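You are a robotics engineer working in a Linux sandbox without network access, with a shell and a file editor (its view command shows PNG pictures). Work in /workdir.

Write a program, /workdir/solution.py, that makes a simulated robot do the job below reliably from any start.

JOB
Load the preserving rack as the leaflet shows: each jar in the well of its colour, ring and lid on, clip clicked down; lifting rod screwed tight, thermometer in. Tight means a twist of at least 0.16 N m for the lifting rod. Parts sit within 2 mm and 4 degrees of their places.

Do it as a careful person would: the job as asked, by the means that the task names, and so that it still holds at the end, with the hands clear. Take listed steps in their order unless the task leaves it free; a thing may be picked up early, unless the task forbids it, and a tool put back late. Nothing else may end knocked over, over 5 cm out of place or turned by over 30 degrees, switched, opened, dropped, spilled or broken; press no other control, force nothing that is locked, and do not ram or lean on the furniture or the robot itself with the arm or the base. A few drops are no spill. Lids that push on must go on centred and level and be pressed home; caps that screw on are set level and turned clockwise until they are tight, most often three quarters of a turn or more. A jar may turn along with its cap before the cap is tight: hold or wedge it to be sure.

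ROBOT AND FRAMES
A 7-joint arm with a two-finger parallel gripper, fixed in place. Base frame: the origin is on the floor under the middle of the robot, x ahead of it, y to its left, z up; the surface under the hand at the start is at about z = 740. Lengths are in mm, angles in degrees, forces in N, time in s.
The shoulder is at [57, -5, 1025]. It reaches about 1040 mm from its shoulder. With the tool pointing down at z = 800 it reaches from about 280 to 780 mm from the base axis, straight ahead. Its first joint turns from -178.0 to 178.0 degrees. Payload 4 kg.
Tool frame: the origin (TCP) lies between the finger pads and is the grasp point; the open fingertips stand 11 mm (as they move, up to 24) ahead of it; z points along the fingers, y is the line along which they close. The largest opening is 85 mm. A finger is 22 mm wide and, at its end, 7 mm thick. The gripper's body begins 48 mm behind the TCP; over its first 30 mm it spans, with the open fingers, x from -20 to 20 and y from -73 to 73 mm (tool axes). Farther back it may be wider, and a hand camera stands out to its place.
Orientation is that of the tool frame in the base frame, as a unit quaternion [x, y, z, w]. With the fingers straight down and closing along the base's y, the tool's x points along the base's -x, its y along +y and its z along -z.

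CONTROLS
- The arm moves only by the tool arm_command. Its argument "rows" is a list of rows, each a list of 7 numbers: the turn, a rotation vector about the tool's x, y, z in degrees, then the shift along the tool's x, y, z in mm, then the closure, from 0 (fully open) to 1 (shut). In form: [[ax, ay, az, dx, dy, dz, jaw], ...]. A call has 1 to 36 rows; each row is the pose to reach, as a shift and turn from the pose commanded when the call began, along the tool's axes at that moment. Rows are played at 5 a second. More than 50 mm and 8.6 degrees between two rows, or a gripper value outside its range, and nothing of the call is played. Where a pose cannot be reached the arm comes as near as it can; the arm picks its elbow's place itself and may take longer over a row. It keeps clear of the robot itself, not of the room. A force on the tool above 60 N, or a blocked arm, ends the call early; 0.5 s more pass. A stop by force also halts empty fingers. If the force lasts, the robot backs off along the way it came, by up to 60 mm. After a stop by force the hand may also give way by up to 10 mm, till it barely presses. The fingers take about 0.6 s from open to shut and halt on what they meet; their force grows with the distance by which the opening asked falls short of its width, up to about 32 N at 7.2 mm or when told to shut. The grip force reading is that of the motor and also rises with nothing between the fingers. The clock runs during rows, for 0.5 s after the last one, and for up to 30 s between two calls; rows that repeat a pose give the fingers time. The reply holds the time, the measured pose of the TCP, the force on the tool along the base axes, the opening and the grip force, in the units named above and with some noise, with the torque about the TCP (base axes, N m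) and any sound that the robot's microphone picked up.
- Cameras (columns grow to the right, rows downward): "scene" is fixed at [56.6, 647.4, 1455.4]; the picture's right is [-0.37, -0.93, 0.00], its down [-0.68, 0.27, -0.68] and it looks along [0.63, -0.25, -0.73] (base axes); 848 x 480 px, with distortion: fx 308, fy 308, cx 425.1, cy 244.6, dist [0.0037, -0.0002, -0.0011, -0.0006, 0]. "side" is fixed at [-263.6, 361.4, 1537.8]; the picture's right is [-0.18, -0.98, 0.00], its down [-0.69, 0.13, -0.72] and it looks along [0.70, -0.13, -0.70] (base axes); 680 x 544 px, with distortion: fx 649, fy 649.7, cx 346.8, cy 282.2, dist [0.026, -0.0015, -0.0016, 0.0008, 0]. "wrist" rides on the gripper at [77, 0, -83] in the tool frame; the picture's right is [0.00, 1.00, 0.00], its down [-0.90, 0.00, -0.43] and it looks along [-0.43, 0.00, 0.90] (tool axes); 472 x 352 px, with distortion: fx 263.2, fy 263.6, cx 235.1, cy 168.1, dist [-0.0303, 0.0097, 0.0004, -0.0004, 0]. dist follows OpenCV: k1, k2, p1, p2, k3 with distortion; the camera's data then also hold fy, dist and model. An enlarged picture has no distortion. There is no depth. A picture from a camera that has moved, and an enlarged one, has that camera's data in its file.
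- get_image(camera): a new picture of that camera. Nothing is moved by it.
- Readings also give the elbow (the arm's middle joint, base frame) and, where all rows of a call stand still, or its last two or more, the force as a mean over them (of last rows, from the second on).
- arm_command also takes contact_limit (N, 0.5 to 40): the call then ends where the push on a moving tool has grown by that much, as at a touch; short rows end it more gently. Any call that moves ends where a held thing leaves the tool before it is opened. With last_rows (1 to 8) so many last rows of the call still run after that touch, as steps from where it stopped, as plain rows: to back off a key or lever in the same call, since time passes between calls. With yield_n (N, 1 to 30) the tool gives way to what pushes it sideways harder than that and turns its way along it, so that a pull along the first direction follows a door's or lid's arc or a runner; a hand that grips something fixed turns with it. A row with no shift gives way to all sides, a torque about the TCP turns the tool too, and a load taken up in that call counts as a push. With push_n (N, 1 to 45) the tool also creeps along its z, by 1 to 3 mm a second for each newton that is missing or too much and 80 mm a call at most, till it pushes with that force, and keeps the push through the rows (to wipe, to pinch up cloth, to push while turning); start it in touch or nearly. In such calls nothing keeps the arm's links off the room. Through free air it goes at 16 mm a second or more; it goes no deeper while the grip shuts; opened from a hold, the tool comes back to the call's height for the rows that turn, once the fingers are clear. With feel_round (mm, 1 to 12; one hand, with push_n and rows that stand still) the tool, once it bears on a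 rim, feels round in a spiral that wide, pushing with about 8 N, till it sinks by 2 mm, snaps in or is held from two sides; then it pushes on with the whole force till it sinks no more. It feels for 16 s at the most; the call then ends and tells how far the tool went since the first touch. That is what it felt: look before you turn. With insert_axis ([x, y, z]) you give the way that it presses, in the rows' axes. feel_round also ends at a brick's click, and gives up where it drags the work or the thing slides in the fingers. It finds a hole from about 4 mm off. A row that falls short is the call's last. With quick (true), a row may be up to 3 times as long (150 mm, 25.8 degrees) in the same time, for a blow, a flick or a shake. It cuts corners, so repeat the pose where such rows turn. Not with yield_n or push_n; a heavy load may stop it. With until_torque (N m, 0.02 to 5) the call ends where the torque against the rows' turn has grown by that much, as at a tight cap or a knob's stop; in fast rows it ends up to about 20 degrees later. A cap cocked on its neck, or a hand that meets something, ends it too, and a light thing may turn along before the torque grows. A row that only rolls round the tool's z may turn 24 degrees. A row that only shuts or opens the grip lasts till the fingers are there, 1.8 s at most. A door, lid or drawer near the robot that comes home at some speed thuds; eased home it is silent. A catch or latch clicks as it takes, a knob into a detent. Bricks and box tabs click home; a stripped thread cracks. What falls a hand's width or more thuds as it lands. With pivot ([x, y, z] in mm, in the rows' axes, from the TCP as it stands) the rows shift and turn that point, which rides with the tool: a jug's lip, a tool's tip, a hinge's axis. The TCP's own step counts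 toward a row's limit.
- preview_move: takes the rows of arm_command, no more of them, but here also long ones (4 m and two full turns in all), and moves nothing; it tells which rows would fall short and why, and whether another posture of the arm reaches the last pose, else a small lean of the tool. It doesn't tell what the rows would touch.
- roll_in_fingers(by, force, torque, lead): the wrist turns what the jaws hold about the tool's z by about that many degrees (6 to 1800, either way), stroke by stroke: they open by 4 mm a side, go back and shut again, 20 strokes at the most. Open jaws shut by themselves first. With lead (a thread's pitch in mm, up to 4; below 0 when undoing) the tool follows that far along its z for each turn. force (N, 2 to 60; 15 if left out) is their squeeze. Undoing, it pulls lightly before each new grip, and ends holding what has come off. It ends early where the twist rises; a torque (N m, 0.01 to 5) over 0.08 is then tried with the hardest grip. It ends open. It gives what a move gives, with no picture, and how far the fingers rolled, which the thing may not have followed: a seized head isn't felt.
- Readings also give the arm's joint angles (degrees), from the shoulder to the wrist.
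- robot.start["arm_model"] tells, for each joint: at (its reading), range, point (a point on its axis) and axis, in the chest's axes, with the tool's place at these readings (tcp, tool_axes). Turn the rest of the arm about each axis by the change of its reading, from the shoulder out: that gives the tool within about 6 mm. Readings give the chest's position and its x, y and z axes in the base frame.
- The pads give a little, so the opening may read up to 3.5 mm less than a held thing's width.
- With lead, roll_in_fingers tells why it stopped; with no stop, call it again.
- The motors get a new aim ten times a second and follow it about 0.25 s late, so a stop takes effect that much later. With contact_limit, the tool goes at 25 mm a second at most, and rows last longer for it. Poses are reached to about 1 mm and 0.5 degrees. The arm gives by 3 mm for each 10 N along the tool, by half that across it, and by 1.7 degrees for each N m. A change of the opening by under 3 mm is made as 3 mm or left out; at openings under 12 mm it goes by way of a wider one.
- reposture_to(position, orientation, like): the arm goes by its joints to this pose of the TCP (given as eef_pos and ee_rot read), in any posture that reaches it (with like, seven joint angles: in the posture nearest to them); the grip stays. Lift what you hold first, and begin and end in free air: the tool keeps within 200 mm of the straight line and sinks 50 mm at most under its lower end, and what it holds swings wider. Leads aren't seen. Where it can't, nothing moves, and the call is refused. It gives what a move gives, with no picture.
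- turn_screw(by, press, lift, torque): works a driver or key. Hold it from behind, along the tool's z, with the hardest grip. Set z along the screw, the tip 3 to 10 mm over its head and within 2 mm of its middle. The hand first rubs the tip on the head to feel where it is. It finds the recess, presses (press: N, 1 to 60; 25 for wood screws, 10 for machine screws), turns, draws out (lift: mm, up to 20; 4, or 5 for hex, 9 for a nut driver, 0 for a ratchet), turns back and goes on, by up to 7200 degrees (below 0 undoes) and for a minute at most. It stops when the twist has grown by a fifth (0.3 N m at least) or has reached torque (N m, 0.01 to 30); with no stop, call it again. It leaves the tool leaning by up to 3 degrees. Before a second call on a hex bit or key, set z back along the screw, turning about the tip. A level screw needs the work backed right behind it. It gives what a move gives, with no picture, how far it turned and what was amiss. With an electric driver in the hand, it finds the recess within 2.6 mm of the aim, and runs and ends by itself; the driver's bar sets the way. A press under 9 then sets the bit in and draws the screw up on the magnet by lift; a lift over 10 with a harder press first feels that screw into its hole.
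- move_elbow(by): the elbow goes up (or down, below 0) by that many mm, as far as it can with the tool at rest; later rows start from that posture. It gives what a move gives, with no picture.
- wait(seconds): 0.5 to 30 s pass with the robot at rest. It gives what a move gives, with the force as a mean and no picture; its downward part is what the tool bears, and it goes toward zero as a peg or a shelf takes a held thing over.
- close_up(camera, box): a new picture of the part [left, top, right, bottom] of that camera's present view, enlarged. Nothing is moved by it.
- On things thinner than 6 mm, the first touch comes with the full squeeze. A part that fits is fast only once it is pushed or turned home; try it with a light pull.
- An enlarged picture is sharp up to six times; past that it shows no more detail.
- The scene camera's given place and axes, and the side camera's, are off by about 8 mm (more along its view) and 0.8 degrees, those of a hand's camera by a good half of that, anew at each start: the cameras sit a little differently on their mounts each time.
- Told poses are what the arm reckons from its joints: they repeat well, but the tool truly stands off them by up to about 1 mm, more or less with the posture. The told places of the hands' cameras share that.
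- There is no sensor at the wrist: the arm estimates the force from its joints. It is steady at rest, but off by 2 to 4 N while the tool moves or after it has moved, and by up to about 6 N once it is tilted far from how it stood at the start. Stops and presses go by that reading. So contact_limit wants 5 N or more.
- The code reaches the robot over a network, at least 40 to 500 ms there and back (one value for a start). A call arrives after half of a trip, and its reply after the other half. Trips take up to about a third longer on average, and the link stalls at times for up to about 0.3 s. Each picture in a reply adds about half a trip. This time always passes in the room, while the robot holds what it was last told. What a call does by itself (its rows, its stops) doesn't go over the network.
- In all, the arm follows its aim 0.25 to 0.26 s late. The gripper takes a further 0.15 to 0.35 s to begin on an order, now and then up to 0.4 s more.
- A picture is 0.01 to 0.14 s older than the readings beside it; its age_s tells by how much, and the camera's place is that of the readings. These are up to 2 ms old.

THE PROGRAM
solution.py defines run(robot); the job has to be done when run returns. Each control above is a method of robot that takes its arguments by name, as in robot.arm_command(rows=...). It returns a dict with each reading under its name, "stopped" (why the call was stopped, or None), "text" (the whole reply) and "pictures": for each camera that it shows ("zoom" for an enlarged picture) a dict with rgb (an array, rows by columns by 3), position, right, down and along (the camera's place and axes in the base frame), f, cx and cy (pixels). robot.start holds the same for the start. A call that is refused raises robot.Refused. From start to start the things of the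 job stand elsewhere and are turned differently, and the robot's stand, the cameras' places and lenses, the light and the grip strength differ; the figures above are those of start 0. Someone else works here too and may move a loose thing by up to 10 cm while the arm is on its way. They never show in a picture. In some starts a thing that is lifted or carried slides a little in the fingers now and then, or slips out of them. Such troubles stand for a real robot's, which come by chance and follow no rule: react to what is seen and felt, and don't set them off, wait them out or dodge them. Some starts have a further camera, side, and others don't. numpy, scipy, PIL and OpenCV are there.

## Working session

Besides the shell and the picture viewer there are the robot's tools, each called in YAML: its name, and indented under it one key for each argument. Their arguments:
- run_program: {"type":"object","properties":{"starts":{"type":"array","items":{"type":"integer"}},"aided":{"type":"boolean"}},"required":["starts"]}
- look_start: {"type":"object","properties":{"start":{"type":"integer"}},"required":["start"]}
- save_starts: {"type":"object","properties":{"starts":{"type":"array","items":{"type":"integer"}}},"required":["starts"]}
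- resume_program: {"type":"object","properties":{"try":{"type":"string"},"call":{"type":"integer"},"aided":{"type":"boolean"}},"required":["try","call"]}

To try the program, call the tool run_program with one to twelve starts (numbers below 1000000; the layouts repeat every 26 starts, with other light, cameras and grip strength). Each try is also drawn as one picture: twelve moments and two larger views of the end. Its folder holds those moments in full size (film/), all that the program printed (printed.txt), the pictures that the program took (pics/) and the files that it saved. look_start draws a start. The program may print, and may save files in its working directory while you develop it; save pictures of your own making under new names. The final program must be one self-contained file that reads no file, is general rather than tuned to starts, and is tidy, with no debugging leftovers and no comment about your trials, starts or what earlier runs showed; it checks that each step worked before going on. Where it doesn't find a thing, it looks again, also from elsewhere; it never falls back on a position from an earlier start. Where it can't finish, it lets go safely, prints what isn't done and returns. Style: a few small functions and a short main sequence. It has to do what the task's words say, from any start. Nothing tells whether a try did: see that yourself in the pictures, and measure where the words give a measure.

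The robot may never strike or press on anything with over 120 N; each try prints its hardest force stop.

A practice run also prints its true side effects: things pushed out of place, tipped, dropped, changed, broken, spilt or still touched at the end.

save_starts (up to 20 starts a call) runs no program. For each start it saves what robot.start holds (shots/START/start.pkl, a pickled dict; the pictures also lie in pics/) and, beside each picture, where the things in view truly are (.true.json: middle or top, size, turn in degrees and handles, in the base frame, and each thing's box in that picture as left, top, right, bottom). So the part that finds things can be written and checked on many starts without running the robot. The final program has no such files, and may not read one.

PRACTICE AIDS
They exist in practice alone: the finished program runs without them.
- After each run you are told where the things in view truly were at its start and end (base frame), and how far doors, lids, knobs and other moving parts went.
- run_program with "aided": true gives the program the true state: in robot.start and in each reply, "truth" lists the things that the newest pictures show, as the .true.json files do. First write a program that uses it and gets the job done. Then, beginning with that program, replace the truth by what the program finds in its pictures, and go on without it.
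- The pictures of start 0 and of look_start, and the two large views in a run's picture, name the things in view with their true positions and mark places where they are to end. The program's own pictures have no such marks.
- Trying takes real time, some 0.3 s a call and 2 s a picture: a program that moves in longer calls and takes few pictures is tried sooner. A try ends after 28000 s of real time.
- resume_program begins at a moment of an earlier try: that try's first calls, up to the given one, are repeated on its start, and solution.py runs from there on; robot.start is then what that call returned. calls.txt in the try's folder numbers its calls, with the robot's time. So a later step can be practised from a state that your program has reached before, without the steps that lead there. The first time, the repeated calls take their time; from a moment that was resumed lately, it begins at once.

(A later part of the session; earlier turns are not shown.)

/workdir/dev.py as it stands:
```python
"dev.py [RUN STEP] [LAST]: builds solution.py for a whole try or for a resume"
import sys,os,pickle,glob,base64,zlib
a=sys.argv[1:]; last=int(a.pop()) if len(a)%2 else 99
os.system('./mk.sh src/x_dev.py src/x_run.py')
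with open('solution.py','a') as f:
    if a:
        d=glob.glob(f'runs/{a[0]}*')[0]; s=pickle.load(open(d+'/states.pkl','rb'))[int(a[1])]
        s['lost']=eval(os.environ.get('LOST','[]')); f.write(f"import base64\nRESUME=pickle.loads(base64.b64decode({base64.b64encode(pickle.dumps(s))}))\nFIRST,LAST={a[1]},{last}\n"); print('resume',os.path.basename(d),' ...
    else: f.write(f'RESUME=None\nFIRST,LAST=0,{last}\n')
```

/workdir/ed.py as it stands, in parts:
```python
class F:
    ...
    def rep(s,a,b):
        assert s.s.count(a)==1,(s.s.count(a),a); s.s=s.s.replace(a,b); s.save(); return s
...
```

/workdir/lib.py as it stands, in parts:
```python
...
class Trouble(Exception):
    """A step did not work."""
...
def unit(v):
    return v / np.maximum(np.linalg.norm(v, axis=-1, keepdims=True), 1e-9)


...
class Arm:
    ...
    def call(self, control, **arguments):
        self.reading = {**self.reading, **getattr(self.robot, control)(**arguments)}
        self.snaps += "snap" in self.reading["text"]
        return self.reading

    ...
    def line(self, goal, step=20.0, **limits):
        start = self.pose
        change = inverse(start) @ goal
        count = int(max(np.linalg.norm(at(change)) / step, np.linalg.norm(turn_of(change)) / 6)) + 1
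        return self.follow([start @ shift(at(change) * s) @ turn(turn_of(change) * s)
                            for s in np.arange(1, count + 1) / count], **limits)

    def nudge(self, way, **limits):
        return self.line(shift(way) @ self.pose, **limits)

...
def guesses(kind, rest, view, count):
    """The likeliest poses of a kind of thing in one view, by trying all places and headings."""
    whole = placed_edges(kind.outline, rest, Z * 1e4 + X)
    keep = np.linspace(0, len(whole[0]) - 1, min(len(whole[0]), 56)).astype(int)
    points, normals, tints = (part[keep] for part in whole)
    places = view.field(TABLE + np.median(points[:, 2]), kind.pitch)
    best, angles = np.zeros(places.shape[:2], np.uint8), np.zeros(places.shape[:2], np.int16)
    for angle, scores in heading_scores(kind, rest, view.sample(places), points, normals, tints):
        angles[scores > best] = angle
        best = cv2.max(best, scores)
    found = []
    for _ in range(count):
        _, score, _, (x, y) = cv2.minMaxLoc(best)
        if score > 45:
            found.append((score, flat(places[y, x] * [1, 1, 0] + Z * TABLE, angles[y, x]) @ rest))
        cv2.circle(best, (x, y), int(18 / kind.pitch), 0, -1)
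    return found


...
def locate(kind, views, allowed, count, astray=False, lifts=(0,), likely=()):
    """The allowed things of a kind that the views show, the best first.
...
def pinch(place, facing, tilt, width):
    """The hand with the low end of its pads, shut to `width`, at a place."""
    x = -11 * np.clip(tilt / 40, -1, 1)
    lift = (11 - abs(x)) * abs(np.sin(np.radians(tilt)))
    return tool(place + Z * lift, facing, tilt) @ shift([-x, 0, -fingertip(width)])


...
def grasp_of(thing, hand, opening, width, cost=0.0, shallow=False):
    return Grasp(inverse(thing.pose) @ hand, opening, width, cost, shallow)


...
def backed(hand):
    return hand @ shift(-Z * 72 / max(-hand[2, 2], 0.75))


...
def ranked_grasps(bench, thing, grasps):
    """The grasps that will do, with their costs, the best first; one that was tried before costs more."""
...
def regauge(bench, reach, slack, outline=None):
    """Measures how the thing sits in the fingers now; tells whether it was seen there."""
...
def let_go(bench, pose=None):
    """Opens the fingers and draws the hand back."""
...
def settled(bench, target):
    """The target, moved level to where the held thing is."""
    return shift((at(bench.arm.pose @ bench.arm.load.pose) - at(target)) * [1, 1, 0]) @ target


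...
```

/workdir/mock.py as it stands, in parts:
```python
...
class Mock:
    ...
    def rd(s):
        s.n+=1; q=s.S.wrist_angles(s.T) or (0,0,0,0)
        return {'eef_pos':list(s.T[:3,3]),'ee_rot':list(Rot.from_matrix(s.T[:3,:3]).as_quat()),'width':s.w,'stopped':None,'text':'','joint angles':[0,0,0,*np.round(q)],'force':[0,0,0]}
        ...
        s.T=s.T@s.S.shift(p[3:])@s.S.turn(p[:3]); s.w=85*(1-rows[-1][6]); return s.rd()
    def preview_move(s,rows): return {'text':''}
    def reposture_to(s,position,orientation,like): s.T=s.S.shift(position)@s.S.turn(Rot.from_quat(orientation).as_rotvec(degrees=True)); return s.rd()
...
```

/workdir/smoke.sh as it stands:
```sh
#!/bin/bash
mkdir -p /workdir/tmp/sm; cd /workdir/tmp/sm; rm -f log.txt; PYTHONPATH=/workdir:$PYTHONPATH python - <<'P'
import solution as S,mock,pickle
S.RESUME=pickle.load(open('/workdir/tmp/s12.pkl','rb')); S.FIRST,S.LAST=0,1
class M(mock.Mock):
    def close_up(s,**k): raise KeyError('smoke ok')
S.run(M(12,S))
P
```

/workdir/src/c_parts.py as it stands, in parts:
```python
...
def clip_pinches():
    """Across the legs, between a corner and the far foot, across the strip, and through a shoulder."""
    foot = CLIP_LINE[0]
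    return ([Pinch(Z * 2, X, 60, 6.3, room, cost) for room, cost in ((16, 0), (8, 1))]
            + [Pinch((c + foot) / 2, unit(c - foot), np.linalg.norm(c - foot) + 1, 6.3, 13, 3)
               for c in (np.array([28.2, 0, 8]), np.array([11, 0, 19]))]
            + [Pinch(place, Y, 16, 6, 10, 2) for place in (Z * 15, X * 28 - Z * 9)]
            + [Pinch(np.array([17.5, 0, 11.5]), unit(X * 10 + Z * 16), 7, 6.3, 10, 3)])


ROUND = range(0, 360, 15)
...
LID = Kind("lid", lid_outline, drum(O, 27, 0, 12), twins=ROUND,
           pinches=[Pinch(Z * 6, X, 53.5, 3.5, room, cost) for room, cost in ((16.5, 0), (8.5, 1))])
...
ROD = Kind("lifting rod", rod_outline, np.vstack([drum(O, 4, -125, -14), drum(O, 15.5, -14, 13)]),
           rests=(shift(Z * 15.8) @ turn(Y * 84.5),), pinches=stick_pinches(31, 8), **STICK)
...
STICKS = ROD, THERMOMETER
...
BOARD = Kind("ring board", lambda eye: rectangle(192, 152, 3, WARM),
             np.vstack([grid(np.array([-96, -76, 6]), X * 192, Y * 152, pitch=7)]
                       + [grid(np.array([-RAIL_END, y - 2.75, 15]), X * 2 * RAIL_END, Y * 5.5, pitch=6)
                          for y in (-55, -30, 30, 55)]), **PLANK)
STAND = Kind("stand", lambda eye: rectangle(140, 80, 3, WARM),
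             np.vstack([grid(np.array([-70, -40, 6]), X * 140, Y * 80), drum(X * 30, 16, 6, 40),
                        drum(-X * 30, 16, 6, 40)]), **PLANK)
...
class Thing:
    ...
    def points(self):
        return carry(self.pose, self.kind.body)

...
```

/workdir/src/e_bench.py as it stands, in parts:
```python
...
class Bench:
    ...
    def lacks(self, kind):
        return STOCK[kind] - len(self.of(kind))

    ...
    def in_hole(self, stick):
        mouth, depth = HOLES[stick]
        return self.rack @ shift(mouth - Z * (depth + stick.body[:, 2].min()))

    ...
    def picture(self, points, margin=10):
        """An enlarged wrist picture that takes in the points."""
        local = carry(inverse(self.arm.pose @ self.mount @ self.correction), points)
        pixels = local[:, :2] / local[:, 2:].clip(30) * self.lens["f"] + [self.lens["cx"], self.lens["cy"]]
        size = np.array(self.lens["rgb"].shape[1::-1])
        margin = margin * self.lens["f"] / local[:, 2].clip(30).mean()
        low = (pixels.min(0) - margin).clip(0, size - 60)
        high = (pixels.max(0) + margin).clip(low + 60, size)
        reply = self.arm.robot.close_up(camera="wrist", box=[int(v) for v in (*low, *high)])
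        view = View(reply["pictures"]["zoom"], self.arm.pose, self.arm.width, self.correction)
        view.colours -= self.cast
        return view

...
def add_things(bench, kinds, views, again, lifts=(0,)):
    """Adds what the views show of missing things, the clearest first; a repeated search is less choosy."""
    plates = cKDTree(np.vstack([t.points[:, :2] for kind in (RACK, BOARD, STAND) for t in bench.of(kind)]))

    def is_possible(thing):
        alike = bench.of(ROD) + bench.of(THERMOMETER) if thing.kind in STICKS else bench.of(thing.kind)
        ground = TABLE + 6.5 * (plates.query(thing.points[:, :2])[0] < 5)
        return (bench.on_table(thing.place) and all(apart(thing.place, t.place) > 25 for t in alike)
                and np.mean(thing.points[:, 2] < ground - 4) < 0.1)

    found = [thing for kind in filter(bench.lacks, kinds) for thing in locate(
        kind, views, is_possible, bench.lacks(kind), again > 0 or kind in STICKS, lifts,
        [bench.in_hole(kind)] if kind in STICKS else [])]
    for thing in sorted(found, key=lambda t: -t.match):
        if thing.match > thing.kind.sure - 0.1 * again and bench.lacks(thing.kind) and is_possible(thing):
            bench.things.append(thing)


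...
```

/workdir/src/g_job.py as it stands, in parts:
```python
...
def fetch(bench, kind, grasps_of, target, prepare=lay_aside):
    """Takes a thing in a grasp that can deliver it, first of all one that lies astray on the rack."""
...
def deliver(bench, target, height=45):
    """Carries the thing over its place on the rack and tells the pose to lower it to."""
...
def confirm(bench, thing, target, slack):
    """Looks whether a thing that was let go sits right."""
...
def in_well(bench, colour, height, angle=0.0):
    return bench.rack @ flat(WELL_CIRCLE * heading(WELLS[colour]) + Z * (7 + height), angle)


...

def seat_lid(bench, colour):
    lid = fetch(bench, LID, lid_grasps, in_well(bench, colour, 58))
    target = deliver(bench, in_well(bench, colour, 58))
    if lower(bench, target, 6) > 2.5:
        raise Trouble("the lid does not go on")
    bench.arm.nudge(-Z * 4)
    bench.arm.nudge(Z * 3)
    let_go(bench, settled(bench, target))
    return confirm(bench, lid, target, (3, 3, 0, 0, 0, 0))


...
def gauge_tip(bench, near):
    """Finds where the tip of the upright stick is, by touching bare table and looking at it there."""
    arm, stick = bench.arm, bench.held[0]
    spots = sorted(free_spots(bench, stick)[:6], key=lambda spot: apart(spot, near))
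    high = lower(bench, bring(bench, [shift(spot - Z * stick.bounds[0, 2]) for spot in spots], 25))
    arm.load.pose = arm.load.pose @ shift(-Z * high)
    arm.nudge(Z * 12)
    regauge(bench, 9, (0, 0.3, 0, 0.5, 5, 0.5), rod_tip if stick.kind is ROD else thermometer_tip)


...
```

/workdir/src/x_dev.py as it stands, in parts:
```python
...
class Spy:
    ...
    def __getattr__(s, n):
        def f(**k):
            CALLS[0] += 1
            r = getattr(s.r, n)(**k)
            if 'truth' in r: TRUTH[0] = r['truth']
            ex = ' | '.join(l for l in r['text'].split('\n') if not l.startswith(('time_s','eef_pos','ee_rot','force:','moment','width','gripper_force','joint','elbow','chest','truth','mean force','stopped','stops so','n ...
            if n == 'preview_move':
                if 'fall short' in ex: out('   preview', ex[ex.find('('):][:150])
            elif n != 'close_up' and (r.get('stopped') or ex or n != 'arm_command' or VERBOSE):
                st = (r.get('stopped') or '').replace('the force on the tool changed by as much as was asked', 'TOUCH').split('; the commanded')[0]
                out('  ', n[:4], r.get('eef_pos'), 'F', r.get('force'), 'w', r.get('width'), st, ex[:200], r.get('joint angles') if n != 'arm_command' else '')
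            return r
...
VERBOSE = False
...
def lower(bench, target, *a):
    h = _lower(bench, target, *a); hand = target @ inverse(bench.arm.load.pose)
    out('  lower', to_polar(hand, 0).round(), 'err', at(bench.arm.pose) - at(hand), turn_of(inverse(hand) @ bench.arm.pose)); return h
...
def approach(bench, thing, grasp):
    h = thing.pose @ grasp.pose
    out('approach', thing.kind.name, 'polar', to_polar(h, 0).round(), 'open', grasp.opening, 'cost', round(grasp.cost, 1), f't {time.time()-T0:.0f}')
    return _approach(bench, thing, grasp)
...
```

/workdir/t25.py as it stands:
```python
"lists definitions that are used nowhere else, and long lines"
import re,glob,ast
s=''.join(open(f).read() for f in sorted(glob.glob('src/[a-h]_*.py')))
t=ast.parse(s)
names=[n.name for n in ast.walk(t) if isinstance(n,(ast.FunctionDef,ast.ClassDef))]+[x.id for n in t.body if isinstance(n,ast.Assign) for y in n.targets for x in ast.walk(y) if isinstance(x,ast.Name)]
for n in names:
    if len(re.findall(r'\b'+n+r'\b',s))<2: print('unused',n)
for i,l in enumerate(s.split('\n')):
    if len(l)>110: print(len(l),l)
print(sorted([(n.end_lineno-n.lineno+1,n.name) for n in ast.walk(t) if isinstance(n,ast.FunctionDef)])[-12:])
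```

```bash
cd /workdir; cat ed.py; cp -r src src_v39; python - <<'P'
from ed import F
F('c_parts.py').rep("unit(X * 10 + Z * 16), 7, 6.3, 10, 3)", "unit(X * 10 + Z * 16), 10, 6.3, 8, 3)")
f=F('e_bench.py')
f.rep('''        """An enlarged wrist picture that takes in the points."""
''','''        """An enlarged wrist picture that takes in the points, once the arm is at rest."""
        self.arm.call("wait", seconds=0.5)
''')
f.rep('''    found = [thing for kind in filter(bench.lacks, kinds) for thing in locate(
        kind, views, is_possible, bench.lacks(kind), again > 0 or kind in STICKS, lifts,
        [bench.in_hole(kind)] if kind in STICKS else [])]
''','''    found = []
    for kind in filter(bench.lacks, kinds):
        astray = kind in STICKS or (again > 0 and kind not in (BOARD, STAND))
        likely = [bench.in_hole(kind)] if kind in STICKS else []
        found += locate(kind, views, is_possible, bench.lacks(kind), astray, lifts, likely)
''')
f=F('g_job.py')
f.rep('''def seat_lid(bench, colour):
    lid = fetch(bench, LID, lid_grasps, in_well(bench, colour, 58))
    target = deliver(bench, in_well(bench, colour, 58))
    if lower(bench, target, 6) > 2.5:
        raise Trouble("the lid does not go on")
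    bench.arm.nudge(-Z * 4)
    bench.arm.nudge(Z * 3)
    let_go(bench, settled(bench, target))
    return confirm(bench, lid, target, (3, 3, 0, 0, 0, 0))
''','''def feel_top(bench, lid):
    """Touches the middle of a lid with the shut fingertips; they meet it too early unless it is on."""
    grasps = [grasp_of(lid, pinch(lid.place + Z * 12, facing, 0, 0), 0, 0, shallow=True) for facing in ROUND]
    for _, grasp in ranked_grasps(bench, lid, grasps)[:1]:
        approach(bench, lid, grasp)
        bench.arm.line(backed(bench.arm.pose))


def seat_lid(bench, colour):
    lid = fetch(bench, LID, lid_grasps, in_well(bench, colour, 58))
    target = deliver(bench, in_well(bench, colour, 58))
    high = lower(bench, target, 10)
    if high > 11 or not bench.arm.is_holding:
        raise Trouble("the lid does not go on")
    bench.arm.nudge(-Z * 4)
    bench.arm.nudge(Z * 3)
    let_go(bench, settled(bench, target))
    confirm(bench, lid, target, (3, 3, 0, 0, 0, 0))
    if abs(high) > 2.5:
        feel_top(bench, lid)
    return lid
''')
f.rep('''    regauge(bench, 9, (0, 0.3, 0, 0.5, 5, 0.5), rod_tip if stick.kind is ROD else thermometer_tip)
''','''    if not regauge(bench, 9, (0, 0.3, 0, 0.5, 5, 0.5), rod_tip if stick.kind is ROD else thermometer_tip):
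        raise Trouble(f"the {stick.kind.name} is not upright in the fingers")
''')
P
python - <<'P'
s=open('/workdir/mock.py').read()
if 'def wait' not in s:
    s=s.replace("    def preview_move", "    def wait(s,seconds): return s.rd()\n    def preview_move"); open('/workdir/mock.py','w').write(s)
s=open('/workdir/src/x_dev.py').read()
s=s.replace("elif n != 'close_up' and (r.get('stopped') or ex or n != 'arm_command' or VERBOSE):","elif n not in ('close_up', 'wait') and (r.get('stopped') or ex or n != 'arm_command' or VERBOSE):")
open('/workdir/src/x_dev.py','w').write(s)
P
diff -r src_v39 src | grep -c '^[<>]'; cat src/x_run.py; grep -h "lower " runs/038_start*/log.txt | head -5; grep -h -B3 "look_again.* lid .* 805\. \]" runs/038_start*/log.txt | grep lower | awk '{print}' | sed 's/.*err//' | head -60
```

```text
class F:
    def __init__(s,n): s.n='/workdir/src/'+n.split('/')[-1]; s.s=open(s.n).read()
    def rep(s,a,b):
        assert s.s.count(a)==1,(s.s.count(a),a); s.s=s.s.replace(a,b); s.save(); return s
    def cut(s,a,b,new):
        i=s.s.index(a); j=s.s.index(b,i+1) if b else len(s.s); s.s=s.s[:i]+new+s.s[j:]; s.save(); return s
    def save(s): open(s.n,'w').write(s.s)
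34
def run(robot):
    bench = restore(Spy(robot), RESUME) if RESUME else Bench(Spy(robot))
    RNG[0] = np.random.default_rng(int(abs(sum(robot.start['eef_pos'])) * 1000 + bench.lens['f'] * 1e4))
    try:
        if not RESUME:
            try: recover(bench)
            except Trouble as e: print('first survey', e)
            report(bench)
        while undone(bench):
            i = steps().index(undone(bench)[0]); STATES[i] = state(bench)
            if i >= LAST: break
            out('STEP', i, undone(bench)[0][0].__name__, *undone(bench)[0][1:])
            if not advance(bench): raise Trouble('gave up')
        else: STATES[18] = state(bench); withdraw(bench)
    except (Trouble, Enough) as e: print('TROUBLE', e)
    except Exception as e: print('CRASH', repr(e)[:150]); out(traceback.format_exc())
    finally:
        dump(bench); pickle.dump(STATES, open('states.pkl', 'wb')); out('real', time.time() - T0)
[121]   lower [553.  39. 800.  -0.  -0. -11.] err [1.  0.3 0. ] [-0.1  0.5 -0.3]
[137]   lower [458.  38. 799.  -0.  -0. -10.] err [ 0.4  0.5 -0. ] [ 0.3 -0.1  0.3]
[153]   lower [477.  27. 799.   0.  -0. -14.] err [ 0.1  0.4 -0.1] [-0.2  0.2  0.4]
[169]   lower [567.  30. 798.  -0.  -0.  44.] err [ 0.5 -0.2  0.1] [ 0.   0.1 -0.3]
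[215]   lower [476.  27. 828.   0.  -0. -13.] err [0.5 0.3 0.4] [-0.   0.1  0.1]
 [0.5 0.3 0.4] [-0.   0.1  0.1]
 [ 0.3 -0.4  0.9] [ 0.1  0.  -0. ]
 [0.2 0.3 0.5] [0.4 0.2 0.2]
 [0.1 0.3 0.4] [0.1 0.1 0.1]
 [0.7 0.3 0.3] [0.1 0.1 0.3]
 [0.4 0.7 0.2] [-0.2 -0.1  0. ]
 [ 0.9  0.5 -2.1] [-0.   0.4 -0. ]
 [-0.1 -0.8  0.4] [-0.1  0.1 -0.1]
 [-0.4 -0.6  0.4] [-0.1 -0.  -0. ]
 [-0.2 -1.2  0.4] [-0.3 -0.  -0. ]
 [ 1.3 -0.1 -2.9] [ 0.1 -0.3 -0.1]
 [ 0.8 -0.2  0.5] [-0.1 -0.1 -0.4]
 [ 0.2 -0.2  0.6] [-0.  -0.   0.3]
 [0.6 0.  0.5] [ 0.3 -0.2 -0. ]
 [0.1 0.9 0.6] [-0.   0.2 -0. ]
 [0.1 0.2 0.5] [-0.1  0.2  0. ]
 [ 0.   0.1 -3.9] [-0.3  0.2  0.2]
 [0.3 0.5 0.5] [-0.1  0.1 -0.2]
 [0.8 0.4 0.3] [-0.4 -0.3 -0.3]
 [-0.2  0.8  0.4] [-0.2  0.   0.3]
 [0.2 0.5 0.4] [-0.1  0.2  0.1]
 [ 0.5 -0.5  0.2] [ 0.1  0.1 -0.1]
 [0.6 0.1 0.3] [-0.1  0.1  0.1]
 [0.5 0.3 0.2] [-0.  -0.   0.2]
 [0.7 0.7 0.3] [ 0.1 -0.1 -0.2]
 [0.2 0.2 0.4] [-0. -0.  0.]
 [ 0.5 -0.   0.5] [-0.1  0.1  0.2]
 [0.8 0.2 0.3] [ 0.1 -0.4  0.2]
 [ 0.2 -0.4  0.4] [ 0.2  0.3 -0.1]
 [ 0.6 -0.6  0.7] [ 0.2  0.  -0. ]
 [0.6 0.  0.2] [ 0. -0.  0.]
 [ 0.1 -0.2  0.6] [ 0.  -0.1 -0. ]
 [ 0.1 -0.3  0.4] [-0.2 -0.1 -0.1]
 [0.6 0.7 0.1] [ 0.1 -0.2  0.3]
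 [0.2 0.5 0.4] [-0.3  0.1  0.1]
 [0.5 0.4 0.3] [ 0.1  0.1 -0. ]
 [ 0.2 -0.1  0.4] [-0.2 -0.1  0.1]
 [-0.2 -0.5  0.3] [-0.1  0.3  0.3]
 [0.3 0.9 0.2] [ 0.2 -0.1 -0.4]
 [-0.2  0.4  0.1] [-0.2  0.1 -0.1]
 [0.1 0.1 1.8] [ 0.1 -0.2  0.5]
 [0.2 0.4 0.3] [ 0.  -0.  -0.5]
 [0.3 0.3 0.3] [0.  0.1 0. ]
 [ 0.8 -0.4  0.7] [-0.1  0.  -0.1]
```

```bash
cd /workdir; python dev.py; ./smoke.sh; python t25.py
```

```text
[4] CRASH KeyError('smoke ok')
unused run
[(16, 'plan'), (16, 'wrist_angles'), (17, 'guesses'), (17, 'look_again'), (17, 'screw_tight'), (18, 'add_things'), (19, 'approach'), (19, 'find_rack'), (20, 'slide_ring'), (23, 'edge_offsets'), (23, 'locate'), (24, 'survey')]
```

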